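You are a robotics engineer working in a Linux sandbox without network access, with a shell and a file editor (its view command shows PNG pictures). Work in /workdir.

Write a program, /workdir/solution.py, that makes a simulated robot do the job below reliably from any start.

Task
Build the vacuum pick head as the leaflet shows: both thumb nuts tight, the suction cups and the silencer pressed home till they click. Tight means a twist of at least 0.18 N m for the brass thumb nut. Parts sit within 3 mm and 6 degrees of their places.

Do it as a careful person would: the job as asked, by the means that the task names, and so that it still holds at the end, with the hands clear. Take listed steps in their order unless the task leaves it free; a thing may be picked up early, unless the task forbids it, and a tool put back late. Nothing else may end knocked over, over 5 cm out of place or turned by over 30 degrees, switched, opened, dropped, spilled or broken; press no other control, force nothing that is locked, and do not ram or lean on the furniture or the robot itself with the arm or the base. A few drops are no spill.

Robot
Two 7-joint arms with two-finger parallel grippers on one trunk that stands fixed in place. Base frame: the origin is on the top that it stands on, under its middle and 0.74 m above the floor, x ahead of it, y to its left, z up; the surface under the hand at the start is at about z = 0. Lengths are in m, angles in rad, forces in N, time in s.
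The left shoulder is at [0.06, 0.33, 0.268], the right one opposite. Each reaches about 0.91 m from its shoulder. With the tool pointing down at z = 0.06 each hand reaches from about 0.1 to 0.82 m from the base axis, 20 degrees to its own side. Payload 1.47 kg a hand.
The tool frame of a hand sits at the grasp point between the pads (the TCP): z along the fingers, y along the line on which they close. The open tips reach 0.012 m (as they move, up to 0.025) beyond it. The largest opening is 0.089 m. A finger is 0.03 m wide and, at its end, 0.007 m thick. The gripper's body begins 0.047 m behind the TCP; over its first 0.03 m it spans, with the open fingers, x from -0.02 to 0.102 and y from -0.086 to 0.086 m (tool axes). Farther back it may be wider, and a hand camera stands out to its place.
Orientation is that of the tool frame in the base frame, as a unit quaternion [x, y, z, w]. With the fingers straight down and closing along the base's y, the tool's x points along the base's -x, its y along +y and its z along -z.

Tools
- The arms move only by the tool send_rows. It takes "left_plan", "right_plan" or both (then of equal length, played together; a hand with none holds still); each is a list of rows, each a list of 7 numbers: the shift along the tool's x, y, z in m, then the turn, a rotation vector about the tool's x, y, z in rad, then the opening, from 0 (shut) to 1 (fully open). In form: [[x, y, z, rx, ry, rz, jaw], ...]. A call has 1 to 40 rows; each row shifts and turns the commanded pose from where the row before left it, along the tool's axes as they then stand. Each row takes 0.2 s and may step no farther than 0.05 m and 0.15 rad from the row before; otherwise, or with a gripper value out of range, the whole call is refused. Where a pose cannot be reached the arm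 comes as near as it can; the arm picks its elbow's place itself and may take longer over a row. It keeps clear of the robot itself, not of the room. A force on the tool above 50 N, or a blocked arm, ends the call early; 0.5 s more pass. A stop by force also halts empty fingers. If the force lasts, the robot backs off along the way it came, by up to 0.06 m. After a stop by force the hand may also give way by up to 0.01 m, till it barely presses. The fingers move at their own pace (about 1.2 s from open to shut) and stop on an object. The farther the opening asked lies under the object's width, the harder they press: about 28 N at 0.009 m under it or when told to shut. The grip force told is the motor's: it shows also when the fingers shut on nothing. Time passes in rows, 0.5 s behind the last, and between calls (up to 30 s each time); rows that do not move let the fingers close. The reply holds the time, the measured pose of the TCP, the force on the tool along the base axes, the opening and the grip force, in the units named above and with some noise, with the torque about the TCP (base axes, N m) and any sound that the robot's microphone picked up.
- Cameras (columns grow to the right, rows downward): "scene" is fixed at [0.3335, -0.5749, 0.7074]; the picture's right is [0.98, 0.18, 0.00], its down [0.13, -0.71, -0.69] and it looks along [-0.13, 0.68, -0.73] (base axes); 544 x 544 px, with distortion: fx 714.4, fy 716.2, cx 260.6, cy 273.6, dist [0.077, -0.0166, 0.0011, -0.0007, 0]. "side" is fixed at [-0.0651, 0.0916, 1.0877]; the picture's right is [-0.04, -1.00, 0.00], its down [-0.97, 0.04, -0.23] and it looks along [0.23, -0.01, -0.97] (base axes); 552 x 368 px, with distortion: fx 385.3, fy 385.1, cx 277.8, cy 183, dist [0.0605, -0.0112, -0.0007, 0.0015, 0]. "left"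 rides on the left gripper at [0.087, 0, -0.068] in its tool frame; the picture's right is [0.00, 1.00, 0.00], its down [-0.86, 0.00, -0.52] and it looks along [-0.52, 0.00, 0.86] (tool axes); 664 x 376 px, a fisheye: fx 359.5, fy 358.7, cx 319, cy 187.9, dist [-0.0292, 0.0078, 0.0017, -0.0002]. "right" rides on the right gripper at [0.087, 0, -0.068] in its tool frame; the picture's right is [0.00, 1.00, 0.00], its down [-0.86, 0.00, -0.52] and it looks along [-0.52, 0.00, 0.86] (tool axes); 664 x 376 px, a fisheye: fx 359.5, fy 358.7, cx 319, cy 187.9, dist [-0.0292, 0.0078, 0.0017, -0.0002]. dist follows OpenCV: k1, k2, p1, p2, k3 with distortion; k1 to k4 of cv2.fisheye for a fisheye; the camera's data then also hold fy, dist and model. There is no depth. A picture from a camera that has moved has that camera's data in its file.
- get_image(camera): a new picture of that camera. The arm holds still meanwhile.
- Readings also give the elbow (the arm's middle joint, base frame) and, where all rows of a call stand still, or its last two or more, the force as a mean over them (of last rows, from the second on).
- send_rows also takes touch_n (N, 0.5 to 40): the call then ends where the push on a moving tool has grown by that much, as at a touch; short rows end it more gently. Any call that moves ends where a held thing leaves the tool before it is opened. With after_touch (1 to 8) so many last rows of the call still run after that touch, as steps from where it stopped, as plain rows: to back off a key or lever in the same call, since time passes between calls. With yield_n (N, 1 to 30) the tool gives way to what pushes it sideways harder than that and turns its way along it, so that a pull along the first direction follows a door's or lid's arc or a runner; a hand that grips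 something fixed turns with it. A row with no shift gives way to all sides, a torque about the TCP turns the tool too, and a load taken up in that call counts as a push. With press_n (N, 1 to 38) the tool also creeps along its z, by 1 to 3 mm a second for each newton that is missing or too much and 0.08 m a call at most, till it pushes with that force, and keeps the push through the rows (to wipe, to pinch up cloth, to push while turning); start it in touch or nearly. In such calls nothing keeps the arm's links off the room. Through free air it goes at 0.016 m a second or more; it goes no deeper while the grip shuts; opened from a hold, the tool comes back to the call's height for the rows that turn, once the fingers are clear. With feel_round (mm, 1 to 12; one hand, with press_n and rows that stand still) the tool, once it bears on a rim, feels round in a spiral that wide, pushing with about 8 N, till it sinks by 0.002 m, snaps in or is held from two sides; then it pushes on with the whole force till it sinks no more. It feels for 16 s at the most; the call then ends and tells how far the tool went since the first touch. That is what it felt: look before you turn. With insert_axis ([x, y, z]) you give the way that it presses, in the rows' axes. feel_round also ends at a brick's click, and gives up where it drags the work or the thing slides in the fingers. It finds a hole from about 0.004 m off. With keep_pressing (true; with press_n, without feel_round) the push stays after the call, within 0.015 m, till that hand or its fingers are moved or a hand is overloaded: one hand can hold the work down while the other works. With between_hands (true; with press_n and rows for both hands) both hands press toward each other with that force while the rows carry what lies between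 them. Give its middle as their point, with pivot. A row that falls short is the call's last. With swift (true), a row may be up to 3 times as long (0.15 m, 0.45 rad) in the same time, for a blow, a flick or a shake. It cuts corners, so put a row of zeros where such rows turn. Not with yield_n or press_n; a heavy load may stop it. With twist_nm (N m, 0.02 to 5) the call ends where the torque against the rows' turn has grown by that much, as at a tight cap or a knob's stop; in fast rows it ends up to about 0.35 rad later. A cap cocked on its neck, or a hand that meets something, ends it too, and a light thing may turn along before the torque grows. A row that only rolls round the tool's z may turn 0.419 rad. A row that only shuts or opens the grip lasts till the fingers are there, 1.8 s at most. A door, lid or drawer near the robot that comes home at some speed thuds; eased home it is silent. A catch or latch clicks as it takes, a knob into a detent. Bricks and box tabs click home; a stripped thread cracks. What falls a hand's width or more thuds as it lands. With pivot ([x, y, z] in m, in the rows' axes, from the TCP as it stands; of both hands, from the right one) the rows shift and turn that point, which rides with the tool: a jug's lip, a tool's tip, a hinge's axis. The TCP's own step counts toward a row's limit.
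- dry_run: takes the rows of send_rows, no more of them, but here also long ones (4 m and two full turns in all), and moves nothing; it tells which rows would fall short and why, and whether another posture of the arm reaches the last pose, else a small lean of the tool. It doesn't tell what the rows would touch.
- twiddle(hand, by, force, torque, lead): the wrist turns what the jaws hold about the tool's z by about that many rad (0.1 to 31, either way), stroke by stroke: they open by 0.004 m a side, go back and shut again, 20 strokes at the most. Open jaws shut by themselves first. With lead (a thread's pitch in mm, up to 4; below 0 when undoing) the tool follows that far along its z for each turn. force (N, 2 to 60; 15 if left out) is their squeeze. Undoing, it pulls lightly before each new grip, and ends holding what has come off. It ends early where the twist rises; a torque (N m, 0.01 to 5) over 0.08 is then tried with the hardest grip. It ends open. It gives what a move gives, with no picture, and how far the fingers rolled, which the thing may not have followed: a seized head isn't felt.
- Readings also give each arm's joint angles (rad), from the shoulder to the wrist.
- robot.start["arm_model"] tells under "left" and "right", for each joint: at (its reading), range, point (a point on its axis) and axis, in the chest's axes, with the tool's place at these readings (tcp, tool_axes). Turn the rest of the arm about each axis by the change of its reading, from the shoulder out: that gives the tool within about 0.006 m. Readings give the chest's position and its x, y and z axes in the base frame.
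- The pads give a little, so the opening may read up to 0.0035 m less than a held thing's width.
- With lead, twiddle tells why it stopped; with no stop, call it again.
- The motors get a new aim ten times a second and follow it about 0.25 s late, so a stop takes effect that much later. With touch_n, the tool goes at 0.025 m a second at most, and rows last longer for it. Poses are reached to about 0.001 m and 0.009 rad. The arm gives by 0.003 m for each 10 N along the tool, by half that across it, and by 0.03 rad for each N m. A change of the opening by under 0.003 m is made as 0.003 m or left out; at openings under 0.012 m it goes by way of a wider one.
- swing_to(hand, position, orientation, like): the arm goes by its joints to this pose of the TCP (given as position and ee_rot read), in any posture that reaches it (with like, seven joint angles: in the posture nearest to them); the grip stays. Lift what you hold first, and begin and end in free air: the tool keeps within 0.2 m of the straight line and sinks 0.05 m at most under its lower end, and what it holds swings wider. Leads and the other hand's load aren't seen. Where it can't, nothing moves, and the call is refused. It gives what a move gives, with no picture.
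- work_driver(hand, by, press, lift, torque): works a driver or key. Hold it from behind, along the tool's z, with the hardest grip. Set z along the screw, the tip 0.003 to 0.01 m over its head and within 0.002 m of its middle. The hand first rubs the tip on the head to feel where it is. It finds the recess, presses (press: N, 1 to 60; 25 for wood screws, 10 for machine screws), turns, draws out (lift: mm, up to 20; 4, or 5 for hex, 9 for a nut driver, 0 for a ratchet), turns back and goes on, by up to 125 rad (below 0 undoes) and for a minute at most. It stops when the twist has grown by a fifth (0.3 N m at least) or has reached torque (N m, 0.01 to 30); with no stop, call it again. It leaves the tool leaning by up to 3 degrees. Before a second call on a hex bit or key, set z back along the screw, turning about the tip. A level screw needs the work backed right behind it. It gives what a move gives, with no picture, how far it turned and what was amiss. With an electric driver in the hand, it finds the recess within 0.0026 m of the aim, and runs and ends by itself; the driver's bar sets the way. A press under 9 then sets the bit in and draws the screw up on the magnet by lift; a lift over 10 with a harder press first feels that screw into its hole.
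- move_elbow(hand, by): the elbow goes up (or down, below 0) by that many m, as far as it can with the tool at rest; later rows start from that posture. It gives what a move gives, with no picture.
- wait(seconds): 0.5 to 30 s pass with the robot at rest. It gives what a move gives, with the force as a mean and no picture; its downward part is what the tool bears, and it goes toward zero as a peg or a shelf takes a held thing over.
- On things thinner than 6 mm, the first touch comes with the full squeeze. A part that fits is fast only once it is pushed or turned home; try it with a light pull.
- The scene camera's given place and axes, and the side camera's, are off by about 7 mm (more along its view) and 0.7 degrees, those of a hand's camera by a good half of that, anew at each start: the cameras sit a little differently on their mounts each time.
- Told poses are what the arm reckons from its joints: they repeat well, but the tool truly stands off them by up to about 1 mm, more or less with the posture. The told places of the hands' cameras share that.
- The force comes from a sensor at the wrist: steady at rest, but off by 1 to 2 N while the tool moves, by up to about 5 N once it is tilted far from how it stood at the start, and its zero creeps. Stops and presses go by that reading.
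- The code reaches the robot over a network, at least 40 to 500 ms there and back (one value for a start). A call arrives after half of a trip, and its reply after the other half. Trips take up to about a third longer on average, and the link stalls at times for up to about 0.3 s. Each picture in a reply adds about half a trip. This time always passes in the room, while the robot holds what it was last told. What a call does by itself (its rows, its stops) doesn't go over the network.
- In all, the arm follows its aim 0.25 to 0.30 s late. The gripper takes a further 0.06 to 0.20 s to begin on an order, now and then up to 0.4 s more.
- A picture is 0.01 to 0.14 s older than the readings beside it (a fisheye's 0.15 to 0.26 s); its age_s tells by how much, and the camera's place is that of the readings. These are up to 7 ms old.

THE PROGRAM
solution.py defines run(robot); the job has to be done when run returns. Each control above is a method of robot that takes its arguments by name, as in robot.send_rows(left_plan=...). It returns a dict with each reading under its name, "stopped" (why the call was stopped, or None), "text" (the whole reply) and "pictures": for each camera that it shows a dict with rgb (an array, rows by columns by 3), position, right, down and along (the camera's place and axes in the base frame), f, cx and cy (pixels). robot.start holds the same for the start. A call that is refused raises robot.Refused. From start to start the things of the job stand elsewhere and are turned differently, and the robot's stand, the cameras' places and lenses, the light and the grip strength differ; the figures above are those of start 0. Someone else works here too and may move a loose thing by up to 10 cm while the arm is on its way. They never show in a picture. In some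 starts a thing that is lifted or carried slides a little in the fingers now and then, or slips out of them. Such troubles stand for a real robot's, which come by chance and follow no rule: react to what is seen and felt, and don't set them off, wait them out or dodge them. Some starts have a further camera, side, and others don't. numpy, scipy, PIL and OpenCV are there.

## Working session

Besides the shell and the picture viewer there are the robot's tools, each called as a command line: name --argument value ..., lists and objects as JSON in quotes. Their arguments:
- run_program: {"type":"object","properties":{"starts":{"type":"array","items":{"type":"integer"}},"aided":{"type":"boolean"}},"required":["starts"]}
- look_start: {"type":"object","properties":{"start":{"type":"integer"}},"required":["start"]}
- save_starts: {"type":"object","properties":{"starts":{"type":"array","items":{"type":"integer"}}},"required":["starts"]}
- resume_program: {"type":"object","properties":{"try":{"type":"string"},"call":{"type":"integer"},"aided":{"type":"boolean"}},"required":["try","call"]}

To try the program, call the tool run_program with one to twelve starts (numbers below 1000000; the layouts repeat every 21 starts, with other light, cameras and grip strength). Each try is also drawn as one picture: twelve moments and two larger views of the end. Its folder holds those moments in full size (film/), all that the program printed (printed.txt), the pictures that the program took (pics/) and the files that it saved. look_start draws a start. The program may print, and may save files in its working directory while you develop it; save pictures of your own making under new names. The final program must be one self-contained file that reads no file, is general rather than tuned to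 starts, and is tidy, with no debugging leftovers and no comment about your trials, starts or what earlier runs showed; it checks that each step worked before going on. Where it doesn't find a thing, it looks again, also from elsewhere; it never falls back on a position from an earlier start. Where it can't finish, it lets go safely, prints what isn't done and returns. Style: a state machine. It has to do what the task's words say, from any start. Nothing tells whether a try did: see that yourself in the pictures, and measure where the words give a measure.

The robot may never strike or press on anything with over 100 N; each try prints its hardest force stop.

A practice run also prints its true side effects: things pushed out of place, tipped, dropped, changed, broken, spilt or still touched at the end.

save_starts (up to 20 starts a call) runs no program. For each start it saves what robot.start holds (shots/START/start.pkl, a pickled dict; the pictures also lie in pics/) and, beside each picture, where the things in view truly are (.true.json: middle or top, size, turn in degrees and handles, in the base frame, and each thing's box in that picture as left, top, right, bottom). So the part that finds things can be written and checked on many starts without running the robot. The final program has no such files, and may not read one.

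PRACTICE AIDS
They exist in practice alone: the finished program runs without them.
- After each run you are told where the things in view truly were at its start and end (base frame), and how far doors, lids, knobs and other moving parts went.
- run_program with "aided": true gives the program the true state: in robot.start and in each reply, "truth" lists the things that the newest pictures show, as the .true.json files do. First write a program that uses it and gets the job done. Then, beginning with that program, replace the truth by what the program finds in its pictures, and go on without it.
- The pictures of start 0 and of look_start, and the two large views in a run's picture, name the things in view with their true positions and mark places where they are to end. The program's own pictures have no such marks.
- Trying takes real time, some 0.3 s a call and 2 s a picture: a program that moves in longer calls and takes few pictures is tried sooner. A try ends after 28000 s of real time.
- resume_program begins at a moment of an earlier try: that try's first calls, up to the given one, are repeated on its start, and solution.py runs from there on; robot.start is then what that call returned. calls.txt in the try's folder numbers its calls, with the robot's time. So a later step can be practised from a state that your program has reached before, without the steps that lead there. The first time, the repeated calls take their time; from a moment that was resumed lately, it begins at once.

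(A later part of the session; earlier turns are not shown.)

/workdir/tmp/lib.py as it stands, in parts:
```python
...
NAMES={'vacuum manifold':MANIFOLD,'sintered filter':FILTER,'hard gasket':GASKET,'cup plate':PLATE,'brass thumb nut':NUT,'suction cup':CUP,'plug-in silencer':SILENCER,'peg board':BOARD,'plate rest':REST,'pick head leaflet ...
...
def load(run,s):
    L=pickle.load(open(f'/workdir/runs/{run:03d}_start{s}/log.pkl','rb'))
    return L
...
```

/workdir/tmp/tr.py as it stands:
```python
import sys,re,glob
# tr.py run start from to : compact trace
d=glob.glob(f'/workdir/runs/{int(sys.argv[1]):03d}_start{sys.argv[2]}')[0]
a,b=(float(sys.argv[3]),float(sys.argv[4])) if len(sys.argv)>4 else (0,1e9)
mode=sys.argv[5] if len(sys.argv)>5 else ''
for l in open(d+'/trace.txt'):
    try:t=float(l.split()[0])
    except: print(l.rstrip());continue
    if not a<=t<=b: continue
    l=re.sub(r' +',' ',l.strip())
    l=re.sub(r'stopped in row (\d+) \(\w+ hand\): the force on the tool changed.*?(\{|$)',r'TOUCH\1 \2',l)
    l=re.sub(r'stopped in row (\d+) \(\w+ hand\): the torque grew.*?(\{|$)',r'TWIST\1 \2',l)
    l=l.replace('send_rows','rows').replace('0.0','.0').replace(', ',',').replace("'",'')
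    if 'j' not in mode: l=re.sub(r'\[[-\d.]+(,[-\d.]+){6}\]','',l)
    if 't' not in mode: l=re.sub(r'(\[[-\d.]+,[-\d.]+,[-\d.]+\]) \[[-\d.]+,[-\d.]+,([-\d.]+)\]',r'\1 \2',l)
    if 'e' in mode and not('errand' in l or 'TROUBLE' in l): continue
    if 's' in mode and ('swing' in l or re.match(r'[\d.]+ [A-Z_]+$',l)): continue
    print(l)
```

run_program --starts '[205,206,207,208,209,210,211,212,213,214,215,216]' --aided true

```text
start 205: the program ran to its end; ended at 1460 s after 746 calls; force stops 0; side effects: none; picture: runs/044_start205/film.png
truly, at the start (base frame, m): sintered filter middle [0.121, -0.716, 0.007], turned 48.0 degrees; hard gasket middle [0.129, 0.064, 0.016], turned -97.0 degrees; cup plate middle [0.238, 0.085, 0.024], turned 86.0 degrees; brass thumb nut middle [0.059, -0.246, 0.008], turned -69.0 degrees; brass thumb nut middle [0.117, -0.562, 0.008], turned 72.0 degrees; suction cup middle [0.114, -0.25, 0.012], turned -13.0 degrees; suction cup middle [0.211, -0.717, 0.012], turned 39.0 degrees; suction cup middle [0.229, -0.716, 0.012], turned 97.0 degrees; suction cup middle [0.336, -0.683, 0.012], turned -23.0 degrees; suction cup middle [0.043, -0.647, 0.012], turned -44.0 degrees; plug-in silencer middle [0.058, -0.496, 0.02], turned -152.0 degrees; pick head leaflet middle [0.429, -0.135, 0.133], turned -103.0 degrees; plate rest middle [0.173, 0.059, 0.007], turned -97.0 degrees; peg board middle [0.243, -0.547, 0.011], turned -98.0 degrees
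truly, at the end (base frame, m): sintered filter middle [0.319, 0.183, 0.021], turned 90.0 degrees; hard gasket middle [0.319, 0.184, 0.026], turned -90.0 degrees; cup plate middle [0.319, 0.183, 0.038], turned 90.0 degrees; brass thumb nut middle [0.319, 0.086, 0.044], turned -44.0 degrees; brass thumb nut middle [0.32, 0.28, 0.044], turned 70.0 degrees; suction cup middle [0.319, 0.233, 0.052], turned -135.0 degrees; suction cup middle [0.319, 0.158, 0.052], turned 178.0 degrees; suction cup middle [0.319, 0.133, 0.052], turned 16.0 degrees; suction cup middle [0.319, 0.208, 0.052], turned 128.0 degrees; suction cup middle [0.319, 0.183, 0.052], turned 46.0 degrees; plug-in silencer middle [0.319, 0.037, 0.035], turned -137.0 degrees
[376 p38] GRASP: the fingers shut on 0.0000 m instead of the thumb nut
The pick head is built.
clock 1459.6 pictures 106 cpu 184

start 206: the program ran to its end; ended at 724 s after 497 calls; force stops 0; side effects: none; picture: runs/044_start206/film.png
truly, at the start (base frame, m): sintered filter middle [0.217, 0.207, 0.007], turned 95.0 degrees; hard gasket middle [0.058, 0.548, 0.016], turned -63.0 degrees; cup plate middle [0.171, 0.628, 0.021], turned -58.0 degrees; brass thumb nut middle [0.157, -0.087, 0.008], turned 115.0 degrees; brass thumb nut middle [0.386, -0.162, 0.008], turned 24.0 degrees; suction cup middle [0.247, 0.3, 0.012], turned -128.0 degrees; suction cup middle [0.267, 0.101, 0.012], turned 180.0 degrees; suction cup middle [0.312, 0.056, 0.012], turned -114.0 degrees; suction cup middle [0.267, 0.197, 0.012], turned 151.0 degrees; suction cup middle [0.009, -0.146, 0.012], turned -179.0 degrees; plug-in silencer middle [0.343, -0.041, 0.02], turned 167.0 degrees; pick head leaflet middle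 [0.404, 0.306, 0.133], turned -90.0 degrees; peg board middle [0.25, -0.075, 0.011], turned -90.0 degrees; vacuum manifold middle [0.16, 0.235, 0.024], turned -90.0 degrees
truly, at the end (base frame, m): sintered filter middle [0.319, -0.189, 0.021], turned 90.0 degrees; hard gasket middle [0.319, -0.191, 0.026], turned -90.0 degrees; cup plate middle [0.32, -0.19, 0.038], turned -89.0 degrees; brass thumb nut middle [0.32, -0.287, 0.044], turned 140.0 degrees; brass thumb nut middle [0.319, -0.093, 0.044], turned -24.0 degrees; suction cup middle [0.32, -0.24, 0.052], turned 9.0 degrees; suction cup middle [0.32, -0.19, 0.052], turned -150.0 degrees; suction cup middle [0.32, -0.165, 0.052], turned -113.0 degrees; suction cup middle [0.32, -0.215, 0.052], turned -179.0 degrees; suction cup middle [0.319, -0.14, 0.052], turned -119.0 degrees; plug-in silencer middle [0.32, -0.336, 0.035], turned -178.0 degrees
The pick head is built.
clock 723.5 pictures 46 cpu 38

start 207: the program ran to its end; ended at 874 s after 603 calls; force stops 0; side effects: none; picture: runs/044_start207/film.png
truly, at the start (base frame, m): sintered filter middle [0.45, -0.193, 0.007], turned 113.0 degrees; hard gasket middle [0.095, 0.542, 0.016], turned -95.0 degrees; cup plate middle [0.27, 0.508, 0.01], turned -87.0 degrees; brass thumb nut middle [0.086, 0.222, 0.008], turned 91.0 degrees; brass thumb nut middle [0.164, -0.101, 0.008], turned 30.0 degrees; suction cup middle [-0.017, -0.119, 0.012], turned 3.0 degrees; suction cup middle [0.044, 0.088, 0.012], turned -28.0 degrees; suction cup middle [0.228, 0.278, 0.012], turned -9.0 degrees; suction cup middle [0.171, -0.021, 0.012], turned -114.0 degrees; suction cup middle [0.326, 0.057, 0.012], turned 81.0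 degrees; plug-in silencer middle [0.1, -0.023, 0.02], turned 155.0 degrees; pick head leaflet middle [0.47, 0.157, 0.133], turned -94.0 degrees; peg board middle [0.25, -0.075, 0.011], turned -90.0 degrees
truly, at the end (base frame, m): sintered filter middle [0.34, -0.189, 0.021], turned 90.0 degrees; hard gasket middle [0.34, -0.19, 0.026], turned -90.0 degrees; cup plate middle [0.34, -0.19, 0.038], turned -91.0 degrees; brass thumb nut middle [0.34, -0.287, 0.044], turned -96.0 degrees; brass thumb nut middle [0.341, -0.093, 0.044], turned 71.0 degrees; suction cup middle [0.34, -0.19, 0.052], turned -43.0 degrees; suction cup middle [0.34, -0.215, 0.052], turned -74.0 degrees; suction cup middle [0.34, -0.24, 0.052], turned 66.0 degrees; suction cup middle [0.341, -0.14, 0.052], turned -144.0 degrees; suction cup middle [0.341, -0.165, 0.052], turned 49.0 degrees; plug-in silencer middle [0.34, -0.336, 0.035], turned -131.0 degrees
The pick head is built.
clock 873.8 pictures 47 cpu 45

start 208: the program ran to its end; ended at 813 s after 538 calls; force stops 0; side effects: none; picture: runs/044_start208/film.png
truly, at the start (base frame, m): sintered filter middle [0.087, 0.634, 0.007], turned -84.0 degrees; hard gasket middle [0.201, -0.105, 0.016], turned 100.0 degrees; cup plate middle [0.327, -0.041, 0.01], turned -83.0 degrees; brass thumb nut middle [-0.008, 0.186, 0.008], turned -156.0 degrees; brass thumb nut middle [0.261, 0.318, 0.008], turned -152.0 degrees; suction cup middle [0.317, 0.614, 0.012], turned 86.0 degrees; suction cup middle [0.247, 0.659, 0.012], turned 94.0 degrees; suction cup middle [0.003, 0.231, 0.012], turned -161.0 degrees; suction cup middle [0.173, 0.637, 0.028], turned 31.0 degrees; suction cup middle [0.137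, 0.67, 0.012], turned -82.0 degrees; plug-in silencer middle [0.025, 0.516, 0.02], turned 133.0 degrees; peg board middle [0.186, 0.576, 0.011], turned 87.0 degrees; vacuum manifold middle [0.19, 0.215, 0.024], turned 90.0 degrees; plate rest middle [0.157, -0.113, 0.007], turned 100.0 degrees
truly, at the end (base frame, m): sintered filter middle [0.251, 0.141, 0.021], turned -120.0 degrees; hard gasket middle [0.249, 0.141, 0.026], turned 60.0 degrees; cup plate middle [0.25, 0.14, 0.038], turned -120.0 degrees; brass thumb nut middle [0.298, 0.225, 0.044], turned -177.0 degrees; brass thumb nut middle [0.201, 0.056, 0.044], turned 160.0 degrees; suction cup middle [0.237, 0.118, 0.052], turned 13.0 degrees; suction cup middle [0.262, 0.162, 0.052], turned -25.0 degrees; suction cup middle [0.225, 0.097, 0.052], turned -177.0 degrees; suction cup middle [0.25, 0.14, 0.052], turned -144.0 degrees; suction cup middle [0.275, 0.184, 0.052], turned 163.0 degrees; plug-in silencer middle [0.322, 0.267, 0.035], turned 133.0 degrees
[48 p7] SURVEY: the leaflet, which the arms must keep clear of, does not show
[97 p15] SURVEY: the leaflet, which the arms must keep clear of, does not show
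[673 p56] GRASP: the fingers shut on 0.0000 m instead of the suction cup
The pick head is built.
clock 812.9 pictures 70 cpu 89

start 209: the program ran to its end; ended at 794 s after 542 calls; force stops 0; side effects: none; picture: runs/044_start209/film.png
truly, at the start (base frame, m): sintered filter middle [0.022, 0.106, 0.007], turned 147.0 degrees; hard gasket middle [0.121, 0.598, 0.016], turned -103.0 degrees; cup plate middle [0.205, 0.616, 0.024], turned 72.0 degrees; brass thumb nut middle [0.113, -0.19, 0.008], turned 50.0 degrees; brass thumb nut middle [0.211, -0.242, 0.008], turned -116.0 degrees; suction cup middle [0.158, -0.006, 0.012], turned -26.0 degrees; suction cup middle [0.293, 0.236, 0.012], turned 40.0 degrees; suction cup middle [0.329, 0.048, 0.012], turned -47.0 degrees; suction cup middle [0.057, 0.074, 0.025], turned 161.0 degrees; suction cup middle [0.261, 0.077, 0.028], turned -10.0 degrees; plug-in silencer middle [0.062, -0.072, 0.02], turned 146.0 degrees; pick head leaflet middle [0.515, 0.168, 0.133], turned -89.0 degrees; peg board middle [0.269, -0.021, 0.011], turned -92.0 degrees; plate rest middle [0.164, 0.588, 0.007], turned -103.0 degrees; vacuum manifold middle [0.16, 0.234, 0.024], turned -90.0 degrees
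truly, at the end (base frame, m): sintered filter middle [0.34, -0.118, 0.021], turned 91.0 degrees; hard gasket middle [0.339, -0.118, 0.026], turned 91.0 degrees; cup plate middle [0.339, -0.118, 0.038], turned -89.0 degrees; brass thumb nut middle [0.341, -0.215, 0.044], turned 31.0 degrees; brass thumb nut middle [0.338, -0.021, 0.044], turned -89.0 degrees; suction cup middle [0.339, -0.118, 0.052], turned -41.0 degrees; suction cup middle [0.34, -0.168, 0.052], turned -36.0 degrees; suction cup middle [0.338, -0.068, 0.052], turned -45.0 degrees; suction cup middle [0.339, -0.143, 0.052], turned 162.0 degrees; suction cup middle [0.339, -0.093, 0.052], turned -83.0 degrees; plug-in silencer middle [0.341, -0.264, 0.035], turned -137.0 degrees
[228 p19] RELEASE: the gasket is not home
The pick head is built.
clock 793.6 pictures 51 cpu 47

start 210: the program ran to its end; ended at 699 s after 463 calls; force stops 0; side effects: none; picture: runs/044_start210/film.png
truly, at the start (base frame, m): sintered filter middle [0.086, 0.187, 0.007], turned 98.0 degrees; hard gasket middle [0.146, 0.509, 0.016], turned -104.0 degrees; cup plate middle [0.285, 0.414, 0.017], turned 62.0 degrees; brass thumb nut middle [0.329, -0.019, 0.008], turned -9.0 degrees; brass thumb nut middle [0.071, 0.05, 0.008], turned 70.0 degrees; suction cup middle [0.009, 0.226, 0.012], turned 172.0 degrees; suction cup middle [0.343, -0.138, 0.012], turned 131.0 degrees; suction cup middle [0.281, 0.267, 0.012], turned 166.0 degrees; suction cup middle [0.159, -0.252, 0.012], turned 103.0 degrees; suction cup middle [0.091, 0.023, 0.007], turned 29.0 degrees; plug-in silencer middle [0.079, -0.158, 0.02], turned -20.0 degrees; pick head leaflet middle [0.482, 0.109, 0.133],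 turned -94.0 degrees; peg board middle [0.25, -0.075, 0.011], turned -90.0 degrees; vacuum manifold middle [0.16, 0.234, 0.024], turned -90.0 degrees; plate rest middle [0.19, 0.498, 0.007], turned -104.0 degrees
truly, at the end (base frame, m): sintered filter middle [0.277, 0.182, 0.021], turned -135.0 degrees; hard gasket middle [0.278, 0.181, 0.026], turned -135.0 degrees; cup plate middle [0.278, 0.182, 0.038], turned 45.0 degrees; brass thumb nut middle [0.347, 0.249, 0.044], turned 17.0 degrees; brass thumb nut middle [0.209, 0.113, 0.044], turned 127.0 degrees; suction cup middle [0.296, 0.199, 0.052], turned 126.0 degrees; suction cup middle [0.278, 0.182, 0.052], turned 159.0 degrees; suction cup middle [0.314, 0.217, 0.052], turned 165.0 degrees; suction cup middle [0.261, 0.164, 0.052], turned 132.0 degrees; suction cup middle [0.243, 0.146, 0.052], turned -43.0 degrees; plug-in silencer middle [0.175, 0.078, 0.035], turned -34.0 degrees
The pick head is built.
clock 699.1 pictures 52 cpu 71

start 211: the program ran to its end; ended at 666 s after 456 calls; force stops 0; side effects: none; picture: runs/044_start211/film.png
truly, at the start (base frame, m): sintered filter middle [0.029, -0.634, 0.007], turned 47.0 degrees; hard gasket middle [0.211, 0.042, 0.016], turned -73.0 degrees; cup plate middle [0.265, 0.109, 0.022], turned 120.0 degrees; brass thumb nut middle [0.059, -0.444, 0.008], turned -12.0 degrees; brass thumb nut middle [0.083, -0.497, 0.008], turned 74.0 degrees; suction cup middle [0.251, -0.654, 0.012], turned -31.0 degrees; suction cup middle [0.101, -0.222, 0.012], turned -8.0 degrees; suction cup middle [0.117, -0.672, 0.012], turned 9.0 degrees; suction cup middle [0.331, -0.317, 0.012], turned 12.0 degrees; suction cup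 middle [0.082, -0.615, 0.012], turned -77.0 degrees; plug-in silencer middle [0.22, -0.302, 0.02], turned -167.0 degrees; pick head leaflet middle [0.516, -0.243, 0.133], turned -93.0 degrees; peg board middle [0.217, -0.632, 0.011], turned -97.0 degrees; plate rest middle [0.254, 0.055, 0.007], turned -73.0 degrees
truly, at the end (base frame, m): sintered filter middle [0.261, -0.14, 0.021], turned 180.0 degrees; hard gasket middle [0.261, -0.14, 0.026], turned 180.0 degrees; cup plate middle [0.261, -0.14, 0.038], turned 180.0 degrees; brass thumb nut middle [0.358, -0.14, 0.044], turned -47.0 degrees; brass thumb nut middle [0.164, -0.14, 0.044], turned -159.0 degrees; suction cup middle [0.261, -0.14, 0.052], turned 133.0 degrees; suction cup middle [0.311, -0.14, 0.052], turned -51.0 degrees; suction cup middle [0.211, -0.14, 0.052], turned 23.0 degrees; suction cup middle [0.286, -0.14, 0.052], turned -34.0 degrees; suction cup middle [0.236, -0.14, 0.052], turned -63.0 degrees; plug-in silencer middle [0.115, -0.14, 0.035], turned -152.0 degrees
The pick head is built.
clock 665.6 pictures 49 cpu 52

start 212: the program ran to its end; ended at 761 s after 468 calls; force stops 0; side effects: none; picture: runs/044_start212/film.png
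truly, at the start (base frame, m): sintered filter middle [0.128, -0.215, 0.007], turned -144.0 degrees; hard gasket middle [0.068, 0.528, 0.016], turned -72.0 degrees; cup plate middle [0.13, 0.606, 0.023], turned -85.0 degrees; brass thumb nut middle [0.377, -0.107, 0.008], turned 59.0 degrees; brass thumb nut middle [0.036, 0.186, 0.008], turned 118.0 degrees; suction cup middle [0.241, -0.233, 0.012], turned 48.0 degrees; suction cup middle [0.228, 0.153, 0.012], turned -111.0 degrees; suction cup middle [0.338, -0.191, 0.012], turned -91.0 degrees; suction cup middle [0.071, 0.107, 0.012], turned 89.0 degrees; suction cup middle [0.224, 0.204, 0.012], turned 138.0 degrees; plug-in silencer middle [0.197, 0.023, 0.02], turned 168.0 degrees; pick head leaflet middle [0.453, 0.262, 0.133], turned -78.0 degrees; peg board middle [0.25, -0.075, 0.011], turned -90.0 degrees; vacuum manifold middle [0.16, 0.234, 0.024], turned -90.0 degrees; plate rest middle [0.111, 0.543, 0.007], turned -72.0 degrees
truly, at the end (base frame, m): sintered filter middle [0.446, -0.134, 0.021], turned -105.0 degrees; hard gasket middle [0.446, -0.135, 0.026], turned -105.0 degrees; cup plate middle [0.446, -0.135, 0.038], turned 75.0 degrees; brass thumb nut middle [0.472, -0.041, 0.044], turned 53.0 degrees; brass thumb nut middle [0.42, -0.229, 0.044], turned -40.0 degrees; suction cup middle [0.453, -0.111, 0.052], turned 31.0 degrees; suction cup middle [0.446, -0.135, 0.052], turned -172.0 degrees; suction cup middle [0.459, -0.087, 0.052], turned -62.0 degrees; suction cup middle [0.433, -0.184, 0.052], turned 0.0 degrees; suction cup middle [0.44, -0.159, 0.052], turned 61.0 degrees; plug-in silencer middle [0.408, -0.276, 0.035], turned 63.0 degrees
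The pick head is built.
clock 760.6 pictures 44 cpu 47

start 213: the program ran to its end; ended at 726 s after 431 calls; force stops 0; side effects: none; picture: runs/044_start213/film.png
truly, at the start (base frame, m): sintered filter middle [0.078, 0.139, 0.007], turned -96.0 degrees; hard gasket middle [0.028, 0.544, 0.016], turned -81.0 degrees; cup plate middle [0.197, 0.53, 0.01], turned 126.0 degrees; brass thumb nut middle [0.346, 0.025, 0.008], turned -5.0 degrees; brass thumb nut middle [0.242, 0.197, 0.008], turned -164.0 degrees; suction cup middle [0.026, 0.1, 0.012], turned 113.0 degrees; suction cup middle [0.337, 0.311, 0.012], turned 30.0 degrees; suction cup middle [0.007, 0.183, 0.012], turned -136.0 degrees; suction cup middle [0.207, -0.224, 0.012], turned 1.0 degrees; suction cup middle [0.02, -0.143, 0.012], turned 19.0 degrees; plug-in silencer middle [0.073, -0.02, 0.02], turned -38.0 degrees; pick head leaflet middle [0.53, 0.207, 0.133], turned -98.0 degrees; peg board middle [0.25, -0.075, 0.011], turned -90.0 degrees; vacuum manifold middle [0.16, 0.234, 0.024], turned -90.0 degrees; plate rest middle [0.072, 0.551, 0.007], turned -81.0 degrees
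truly, at the end (base frame, m): sintered filter middle [0.341, -0.203, 0.021], turned -89.0 degrees; hard gasket middle [0.34, -0.202, 0.026], turned -89.0 degrees; cup plate middle [0.341, -0.202, 0.038], turned 91.0 degrees; brass thumb nut middle [0.342, -0.3, 0.044], turned -54.0 degrees; brass thumb nut middle [0.34, -0.106, 0.044], turned -154.0 degrees; suction cup middle [0.341, -0.202, 0.052], turned -157.0 degrees; suction cup middle [0.341, -0.177, 0.052], turned -59.0 degrees; suction cup middle [0.34, -0.152, 0.052], turned -121.0 degrees; suction cup middle [0.341, -0.252, 0.052], turned 31.0 degrees; suction cup middle [0.341, -0.227, 0.052], turned 95.0 degrees; plug-in silencer middle [0.339, -0.057, 0.035], turned 34.0 degrees
The pick head is built.
clock 726.1 pictures 44 cpu 37

start 214: the program ran to its end; ended at 852 s after 494 calls; force stops 0; side effects: none; picture: runs/044_start214/film.png
truly, at the start (base frame, m): sintered filter middle [0.07, -0.193, 0.007], turned 97.0 degrees; hard gasket middle [0.112, 0.556, 0.016], turned -81.0 degrees; cup plate middle [0.261, 0.401, 0.018], turned -84.0 degrees; brass thumb nut middle [0.323, 0.124, 0.008], turned -91.0 degrees; brass thumb nut middle [0.056, 0.076, 0.008], turned 73.0 degrees; suction cup middle [0.319, -0.186, 0.012], turned -167.0 degrees; suction cup middle [0.3, -0.033, 0.012], turned 25.0 degrees; suction cup middle [0.253, 0.153, 0.012], turned 45.0 degrees; suction cup middle [0.178, -0.238, 0.012], turned 131.0 degrees; suction cup middle [0.228, -0.202, 0.028], turned 4.0 degrees; plug-in silencer middle [0.219, 0.088, 0.02], turned -151.0 degrees; pick head leaflet middle [0.489, 0.2, 0.133], turned -87.0 degrees; peg board middle [0.233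, -0.088, 0.011], turned -88.0 degrees
truly, at the end (base frame, m): sintered filter middle [0.386, -0.176, 0.021], turned -61.0 degrees; hard gasket middle [0.386, -0.176, 0.026], turned 120.0 degrees; cup plate middle [0.386, -0.177, 0.038], turned 119.0 degrees; brass thumb nut middle [0.338, -0.092, 0.044], turned -157.0 degrees; brass thumb nut middle [0.434, -0.26, 0.044], turned 94.0 degrees; suction cup middle [0.361, -0.133, 0.052], turned -152.0 degrees; suction cup middle [0.374, -0.155, 0.052], turned 83.0 degrees; suction cup middle [0.411, -0.22, 0.052], turned 30.0 degrees; suction cup middle [0.398, -0.199, 0.052], turned 132.0 degrees; suction cup middle [0.386, -0.177, 0.052], turned 33.0 degrees; plug-in silencer middle [0.458, -0.303, 0.035], turned -91.0 degrees
The pick head is built.
clock 852.0 pictures 52 cpu 53

start 215: the program ran to its end; ended at 918 s after 478 calls; force stops 0; side effects: none; picture: runs/044_start215/film.png
truly, at the start (base frame, m): sintered filter middle [0.301, 0.4, 0.007], turned 102.0 degrees; hard gasket middle [0.223, -0.137, 0.016], turned 74.0 degrees; cup plate middle [0.163, -0.093, 0.024], turned 69.0 degrees; brass thumb nut middle [0.243, 0.426, 0.008], turned -107.0 degrees; brass thumb nut middle [0.316, 0.246, 0.008], turned -108.0 degrees; suction cup middle [0.292, 0.445, 0.025], turned -111.0 degrees; suction cup middle [0.324, 0.418, 0.012], turned -25.0 degrees; suction cup middle [0.196, 0.584, 0.012], turned 74.0 degrees; suction cup middle [0.016, 0.656, 0.012], turned -175.0 degrees; suction cup middle [0.026, 0.411, 0.012], turned -171.0 degrees; plug-in silencer middle [0.191, 0.619, 0.02], turned -174.0 degrees; peg board middle [0.1, 0.525, 0.011], turned 90.0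 degrees; plate rest middle [0.18, -0.124, 0.007], turned 74.0 degrees; vacuum manifold middle [0.19, 0.215, 0.024], turned 90.0 degrees
truly, at the end (base frame, m): sintered filter middle [0.294, 0.083, 0.021], turned 104.0 degrees; hard gasket middle [0.294, 0.083, 0.026], turned 104.0 degrees; cup plate middle [0.295, 0.083, 0.038], turned 104.0 degrees; brass thumb nut middle [0.319, -0.01, 0.044], turned -141.0 degrees; brass thumb nut middle [0.27, 0.178, 0.044], turned -129.0 degrees; suction cup middle [0.295, 0.083, 0.052], turned -125.0 degrees; suction cup middle [0.283, 0.132, 0.052], turned -115.0 degrees; suction cup middle [0.301, 0.059, 0.052], turned -92.0 degrees; suction cup middle [0.307, 0.035, 0.052], turned 94.0 degrees; suction cup middle [0.289, 0.107, 0.052], turned 7.0 degrees; plug-in silencer middle [0.331, -0.058, 0.035], turned 171.0 degrees
The pick head is built.
clock 917.4 pictures 50 cpu 49

start 216: the program ran to its end; ended at 762 s after 424 calls; force stops 0; side effects: none; picture: runs/044_start216/film.png
truly, at the start (base frame, m): sintered filter middle [0.035, -0.128, 0.007], turned 7.0 degrees; hard gasket middle [0.294, -0.499, 0.016], turned 62.0 degrees; cup plate middle [0.195, -0.507, 0.022], turned -89.0 degrees; brass thumb nut middle [0.204, 0.027, 0.008], turned -144.0 degrees; brass thumb nut middle [0.278, -0.133, 0.008], turned -70.0 degrees; suction cup middle [0.278, -0.057, 0.012], turned -41.0 degrees; suction cup middle [0.259, 0.048, 0.012], turned 85.0 degrees; suction cup middle [0.337, -0.094, 0.012], turned 139.0 degrees; suction cup middle [0.295, 0.156, 0.012], turned 36.0 degrees; suction cup middle [0.28, 0.241, 0.012], turned -163.0 degrees; plug-in silencer middle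 [0.217, 0.158, 0.02], turned 79.0 degrees; plate rest middle [0.253, -0.478, 0.007], turned 62.0 degrees; vacuum manifold middle [0.19, -0.184, 0.024], turned 90.0 degrees
truly, at the end (base frame, m): sintered filter middle [-0.024, -0.599, 0.021], turned -180.0 degrees; hard gasket middle [-0.024, -0.599, 0.026], turned 0.0 degrees; cup plate middle [-0.024, -0.6, 0.038], turned -180.0 degrees; brass thumb nut middle [0.073, -0.599, 0.044], turned -162.0 degrees; brass thumb nut middle [-0.121, -0.599, 0.044], turned -133.0 degrees; suction cup middle [-0.049, -0.6, 0.052], turned -176.0 degrees; suction cup middle [-0.024, -0.6, 0.052], turned -66.0 degrees; suction cup middle [-0.074, -0.6, 0.052], turned 20.0 degrees; suction cup middle [0.001, -0.6, 0.052], turned -113.0 degrees; suction cup middle [0.026, -0.6, 0.052], turned 33.0 degrees; plug-in silencer middle [0.122, -0.599, 0.035], turned 66.0 degrees; vacuum manifold middle [0.001, -0.599, 0.024], turned 0.0 degrees; dispenser pump middle [0.065, 0.76, 0.064], turned 90.0 degrees
The pick head is built.
clock 762.1 pictures 44 cpu 32
```

```bash
cd /workdir/tmp && export OMP_NUM_THREADS=1 && python tr.py 044 205 0 2000 e 2>/dev/null | cut -c1-160 | head -80
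```

```text
86.1 errand right manifold att 0 -> aside cost 5.2 open .055 lean 30 [0.1598 -0.2618 .0320] [0.3200 0.2000 .0000] cpu 1.0
98.5 errand right manifold att 0 -> aside cost 3.6 open .055 lean 30 [0.1604 -0.2610 .0325] [0.3200 0.1600 .0000] cpu 1.0
125.5 errand right filter att 0 -> filter in its pocket cost 2.1 open .038 lean -0 [0.1212 -0.7165 .0279] [0.3207 0.1839 .0144] cpu 2.0
148.1 errand right filter att 0 -> filter in its pocket cost 1.9 open .038 lean 0 [0.1215 -0.7169 .0281] [0.3207 0.1839 .0144] cpu 1.0
161.9 errand right filter att 0 -> filter in its pocket cost 2.0 open .038 lean 0 [0.1209 -0.7168 .0279] [0.3207 0.1839 .0144] cpu 1.2
169.8 errand right filter att 0 -> filter in its pocket cost 1.7 open .038 lean 0 [0.1209 -0.7169 .0279] [0.3207 0.1839 .0144] cpu 1.0
246.3 errand right gasket att 0 -> gasket over the studs cost 1.8 open .064 lean 0 [0.1301 .0640 .0290] [0.3208 0.1834 .0237] cpu 0.5
255.1 errand right gasket att 0 -> gasket over the studs cost 1.6 open .064 lean 0 [0.1286 .0646 .0285] [0.3189 0.1839 .0240] cpu 0.6
300.9 errand right cup plate att 0 -> cup plate over the studs cost 2.2 open .064 lean 0 [0.2383 .0853 .0368] [0.3200 0.1838 .0278] cpu 1.4
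309.0 errand right cup plate att 0 -> cup plate over the studs cost 1.9 open .064 lean 0 [0.2381 .0856 .0366] [0.3195 0.1843 .0280] cpu 1.2
357.5 errand right thumb nut att 0 -> thumb nut 1 tight cost 1.9 open .044 lean 0 [0.1167 -0.5623 .0319] [0.3197 0.2813 .0359] cpu 1.0
368.5 errand right thumb nut att 0 -> thumb nut 1 tight cost 1.6 open .044 lean 0 [0.1168 -0.5624 .0319] [0.3197 0.2813 .0359] cpu 0.5
376.3 TROUBLE GRASP the fingers shut on .0000 m instead of the thumb nut
384.0 errand right thumb nut att 0 -> aside cost 3.2 open .044 lean -15 [0.1846 -0.4987 .0299] [0.1400 -0.6000 .0000] cpu 2.7
391.1 errand right thumb nut att 0 -> aside cost 2.8 open .044 lean -15 [0.1848 -0.4982 .0299] [0.1400 -0.6000 .0000] cpu 2.5
418.3 errand right thumb nut att 0 -> thumb nut 1 tight cost 1.4 open .044 lean 0 [0.1399 -0.5997 .0319] [0.3197 0.2813 .0359] cpu 0.3
569.8 errand right thumb nut att 0 -> aside cost 6.0 open .044 lean -30 [.0595 -0.2368 .0312] [0.2000 -0.1000 .0000] cpu 1.3
579.0 errand right thumb nut att 0 -> aside cost 5.2 open .044 lean -30 [.0587 -0.2365 .0312] [0.2000 -0.1000 .0000] cpu 1.3
608.6 errand right thumb nut att 0 -> thumb nut 2 tight cost 1.1 open .044 lean 0 [0.2001 -0.1001 .0319] [0.3197 .0869 .0356] cpu 0.2
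613.7 errand right thumb nut att 0 -> thumb nut 2 tight cost 1.0 open .044 lean 0 [0.2003 -0.1002 .0319] [0.3197 .0869 .0356] cpu 0.2
748.4 errand right suction cup att 0 -> suction cup 1 clicked home cost 3.2 open .031 lean -30 [0.1170 -0.2441 .0344] [0.3187 0.2340 .0401] cpu 0.4
756.2 errand right suction cup att 0 -> suction cup 1 clicked home cost 2.9 open .031 lean -30 [0.1173 -0.2444 .0344] [0.3187 0.2340 .0401] cpu 0.4
827.3 errand right suction cup att 0 -> suction cup 2 clicked home cost 1.5 open .031 lean 0 [0.3367 -0.6831 .0361] [0.3197 0.2082 .0403] cpu 0.5
842.4 errand right suction cup att 0 -> suction cup 2 clicked home cost 1.2 open .031 lean 0 [0.3366 -0.6834 .0361] [0.3197 0.2082 .0403] cpu 0.3
909.2 errand right suction cup att 0 -> suction cup 3 clicked home cost 1.6 open .031 lean 0 [.0435 -0.6467 .0361] [0.3188 0.1838 .0401] cpu 0.6
921.8 errand right suction cup att 0 -> suction cup 3 clicked home cost 1.3 open .031 lean 0 [.0432 -0.6474 .0361] [0.3188 0.1838 .0401] cpu 0.4
983.8 errand right suction cup att 2 -> aside cost 6.9 open .031 lean -30 [0.2386 -0.7326 .0299] [0.2079 -0.7432 .0075] cpu 3.5
998.7 errand right suction cup att 0 -> suction cup 4 clicked home cost 2.6 open .031 lean -15 [0.2065 -0.7167 .0441] [0.3187 0.1588 .0399] cpu 0.6
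1004.0 errand right suction cup att 0 -> suction cup 4 clicked home cost 1.4 open .031 lean 0 [0.2109 -0.7171 .0361] [0.3187 0.1588 .0399] cpu 0.4
1040.4 errand right suction cup att 0 -> suction cup 4 clicked home cost 2.2 open .031 lean -15 [0.2389 0.1960 .0441] [0.3187 0.1584 .0398] cpu 0.6
1083.9 errand right suction cup att 2 -> aside cost 15.0 open .031 lean -0 [0.2402 0.2172 .0301] [0.2400 0.2200 .0250] cpu 6.5
1094.6 errand right suction cup att 2 -> aside cost 14.6 open .031 lean -0 [0.2402 0.2177 .0301] [0.2400 0.2200 .0250] cpu 6.7
1124.0 errand right suction cup att 2 -> aside cost 14.9 open .031 lean -0 [0.2399 0.2202 .0301] [0.2400 0.1800 .0250] cpu 6.3
1153.1 errand right suction cup att 2 -> aside cost 15.0 open .031 lean -0 [0.2396 0.1804 .0301] [0.2400 .0600 .0250] cpu 6.7
1184.0 errand right suction cup att 2 -> aside cost 9.4 open .022 lean -30 [0.2301 .0765 .0299] [0.2400 .0325 .0075] cpu 7.0
1197.5 errand right suction cup att 2 -> aside cost 9.3 open .031 lean -30 [0.2296 .0757 .0299] [0.2400 .0325 .0075] cpu 7.4
1234.3 errand right suction cup att 1 -> aside cost 5.2 open .031 lean -30 [0.2420 .0089 .0294] [0.2600 -.0800 .0000] cpu 32.3
1269.8 errand right suction cup att 1 -> aside cost 5.2 open .031 lean -30 [0.2419 .0103 .0294] [0.2400 -.0800 .0000] cpu 32.5
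1326.7 errand right suction cup att 0 -> suction cup 5 clicked home cost 1.3 open .031 lean 0 [0.2402 -.0793 .0361] [0.3192 0.1331 .0403] cpu 0.4
1332.4 errand right suction cup att 0 -> suction cup 5 clicked home cost 1.0 open .031 lean 0 [0.2403 -.0787 .0361] [0.3192 0.1331 .0403] cpu 0.3
138.0 errand right silencer att 0 -> silencer clicked home cost 1.9 open .031 lean -15 [.0581 -0.5011 .0441] [0.3191 .0378 .0160] cpu 0.4
1391.7 errand right silencer att 0 -> silencer clicked home cost 1.7 open .031 lean -15 [.0582 -0.5006 .0441] [0.3191 .0378 .0160] cpu 0.4
```

```bash
cd /workdir/tmp && export OMP_NUM_THREADS=1 && cat > t103.py <<'EOF'
from lib import *
import collections
S=collections.defaultdict(set)
for run in (33,37,39,44):
    for d in sorted(glob.glob(f'/workdir/runs/{run:03d}_start*')):
        s=d.split('start')[-1]
        try: L=load(run,s)
        except Exception as e: continue
        for l in L[:12]+L[-3:]:
            for t in l.get('truth') or []:
                if t['name'] not in NAMES: S[int(s)%21,t['name']].add((tuple(np.round(t['centre'],2).tolist()),tuple(np.round(t['size'],2).tolist())))
for k in sorted(S): print(k,sorted(S[k])[:2])
EOF
python t103.py | cut -c1-200
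```

```text
(0, 'dispenser bottle') [((0.18, -0.74, 0.04), (0.05, 0.05, 0.09))]
(0, 'dispenser pump') [((0.28, -0.71, 0.06), (0.03, 0.03, 0.11))]
(0, 'pump stand') [((0.28, -0.71, 0.04), (0.06, 0.06, 0.08))]
(2, 'dispenser bottle') [((0.18, -0.74, 0.04), (0.05, 0.05, 0.09))]
(2, 'dispenser pump') [((0.28, -0.71, 0.06), (0.03, 0.03, 0.11))]
(2, 'pump stand') [((0.28, -0.71, 0.04), (0.06, 0.06, 0.08))]
(3, 'dispenser bottle') [((0.18, -0.74, 0.04), (0.05, 0.05, 0.09))]
(3, 'dispenser pump') [((0.28, -0.71, 0.06), (0.03, 0.03, 0.11))]
(3, 'pump stand') [((0.28, -0.71, 0.04), (0.06, 0.06, 0.08))]
(4, 'dispenser bottle') [((0.18, -0.74, 0.04), (0.05, 0.05, 0.09))]
(4, 'dispenser pump') [((0.28, -0.71, 0.06), (0.03, 0.03, 0.11))]
(4, 'pump stand') [((0.28, -0.71, 0.04), (0.06, 0.06, 0.08))]
(6, 'dispenser bottle') [((0.16, 0.78, 0.04), (0.05, 0.05, 0.09))]
(6, 'dispenser pump') [((0.06, 0.76, 0.06), (0.03, 0.03, 0.11))]
(6, 'pump stand') [((0.06, 0.76, 0.04), (0.06, 0.06, 0.08))]
(8, 'dispenser bottle') [((0.18, -0.74, 0.04), (0.05, 0.05, 0.09))]
(8, 'dispenser pump') [((0.28, -0.71, 0.06), (0.03, 0.03, 0.11))]
(8, 'pump stand') [((0.28, -0.71, 0.04), (0.06, 0.06, 0.08))]
(9, 'dispenser bottle') [((0.18, -0.74, 0.04), (0.05, 0.05, 0.09))]
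(9, 'dispenser pump') [((0.28, -0.71, 0.06), (0.03, 0.03, 0.11))]
(9, 'pump stand') [((0.28, -0.71, 0.04), (0.06, 0.06, 0.08))]
(10, 'dispenser bottle') [((0.22, 0.74, 0.04), (0.05, 0.05, 0.09))]
(10, 'dispenser pump') [((0.12, 0.71, 0.06), (0.03, 0.03, 0.11))]
(10, 'pump stand') [((0.12, 0.71, 0.04), (0.06, 0.06, 0.08))]
(11, 'dispenser bottle') [((0.18, -0.74, 0.04), (0.05, 0.05, 0.09))]
(11, 'dispenser pump') [((0.28, -0.71, 0.06), (0.03, 0.03, 0.11))]
(11, 'pump stand') [((0.28, -0.71, 0.04), (0.06, 0.06, 0.08))]
(14, 'dispenser bottle') [((0.16, 0.78, 0.04), (0.05, 0.05, 0.09))]
(14, 'dispenser pump') [((0.06, 0.76, 0.06), (0.03, 0.03, 0.11))]
(14, 'pump stand') [((0.06, 0.76, 0.04), (0.06, 0.06, 0.08))]
(15, 'dispenser bottle') [((0.18, -0.94, 0.04), (0.05, 0.05, 0.09))]
(15, 'dispenser pump') [((0.28, -0.91, 0.06), (0.03, 0.03, 0.11))]
(17, 'dispenser bottle') [((0.18, -0.74, 0.04), (0.05, 0.05, 0.09))]
(17, 'dispenser pump') [((0.28, -0.71, 0.06), (0.03, 0.03, 0.11))]
(17, 'pump stand') [((0.28, -0.71, 0.04), (0.06, 0.06, 0.08))]
(18, 'dispenser bottle') [((0.18, -0.74, 0.04), (0.05, 0.05, 0.09))]
(18, 'dispenser pump') [((0.28, -0.71, 0.06), (0.03, 0.03, 0.11))]
(18, 'pump stand') [((0.28, -0.71, 0.04), (0.06, 0.06, 0.08))]
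(20, 'dispenser bottle') [((0.18, -0.74, 0.04), (0.05, 0.05, 0.09))]
(20, 'dispenser pump') [((0.28, -0.71, 0.06), (0.03, 0.03, 0.11))]
(20, 'pump stand') [((0.28, -0.71, 0.04), (0.06, 0.06, 0.08))]
```

```bash
cd /workdir/tmp && export OMP_NUM_THREADS=1 && python tr.py 044 205 975 1240 s,e 2>/dev/null | cut -c1-150 | head -90; cat t94.py
```

```text
983.8 errand right suction cup att 2 -> aside cost 6.9 open .031 lean -30 [0.2386 -0.7326 .0299] [0.2079 -0.7432 .0075] cpu 3.5
998.7 errand right suction cup att 0 -> suction cup 4 clicked home cost 2.6 open .031 lean -15 [0.2065 -0.7167 .0441] [0.3187 0.1588 .0399] cpu 0.6
1004.0 errand right suction cup att 0 -> suction cup 4 clicked home cost 1.4 open .031 lean 0 [0.2109 -0.7171 .0361] [0.3187 0.1588 .0399] cpu 0.4
1040.4 errand right suction cup att 0 -> suction cup 4 clicked home cost 2.2 open .031 lean -15 [0.2389 0.1960 .0441] [0.3187 0.1584 .0398] cpu 0.6
1083.9 errand right suction cup att 2 -> aside cost 15.0 open .031 lean -0 [0.2402 0.2172 .0301] [0.2400 0.2200 .0250] cpu 6.5
1094.6 errand right suction cup att 2 -> aside cost 14.6 open .031 lean -0 [0.2402 0.2177 .0301] [0.2400 0.2200 .0250] cpu 6.7
1124.0 errand right suction cup att 2 -> aside cost 14.9 open .031 lean -0 [0.2399 0.2202 .0301] [0.2400 0.1800 .0250] cpu 6.3
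1153.1 errand right suction cup att 2 -> aside cost 15.0 open .031 lean -0 [0.2396 0.1804 .0301] [0.2400 .0600 .0250] cpu 6.7
1184.0 errand right suction cup att 2 -> aside cost 9.4 open .022 lean -30 [0.2301 .0765 .0299] [0.2400 .0325 .0075] cpu 7.0
1197.5 errand right suction cup att 2 -> aside cost 9.3 open .031 lean -30 [0.2296 .0757 .0299] [0.2400 .0325 .0075] cpu 7.4
1234.3 errand right suction cup att 1 -> aside cost 5.2 open .031 lean -30 [0.2420 .0089 .0294] [0.2600 -.0800 .0000] cpu 32.3
from lib import *
run,s=int(sys.argv[1]),int(sys.argv[2]);L=load(run,s)
for i in map(int,sys.argv[3].split(',')):
    sn=L[i].get('after') or L[i]['before'] or first_snap(L);w=world_of(sn)
    print(i,' '.join(brief(t)+(f'y{np.degrees(yaw_of(t.frame)):.0f}' if not t.kind.round else '') for t in w.things),'| missing',[t.kind.name for t in w.missing])
```

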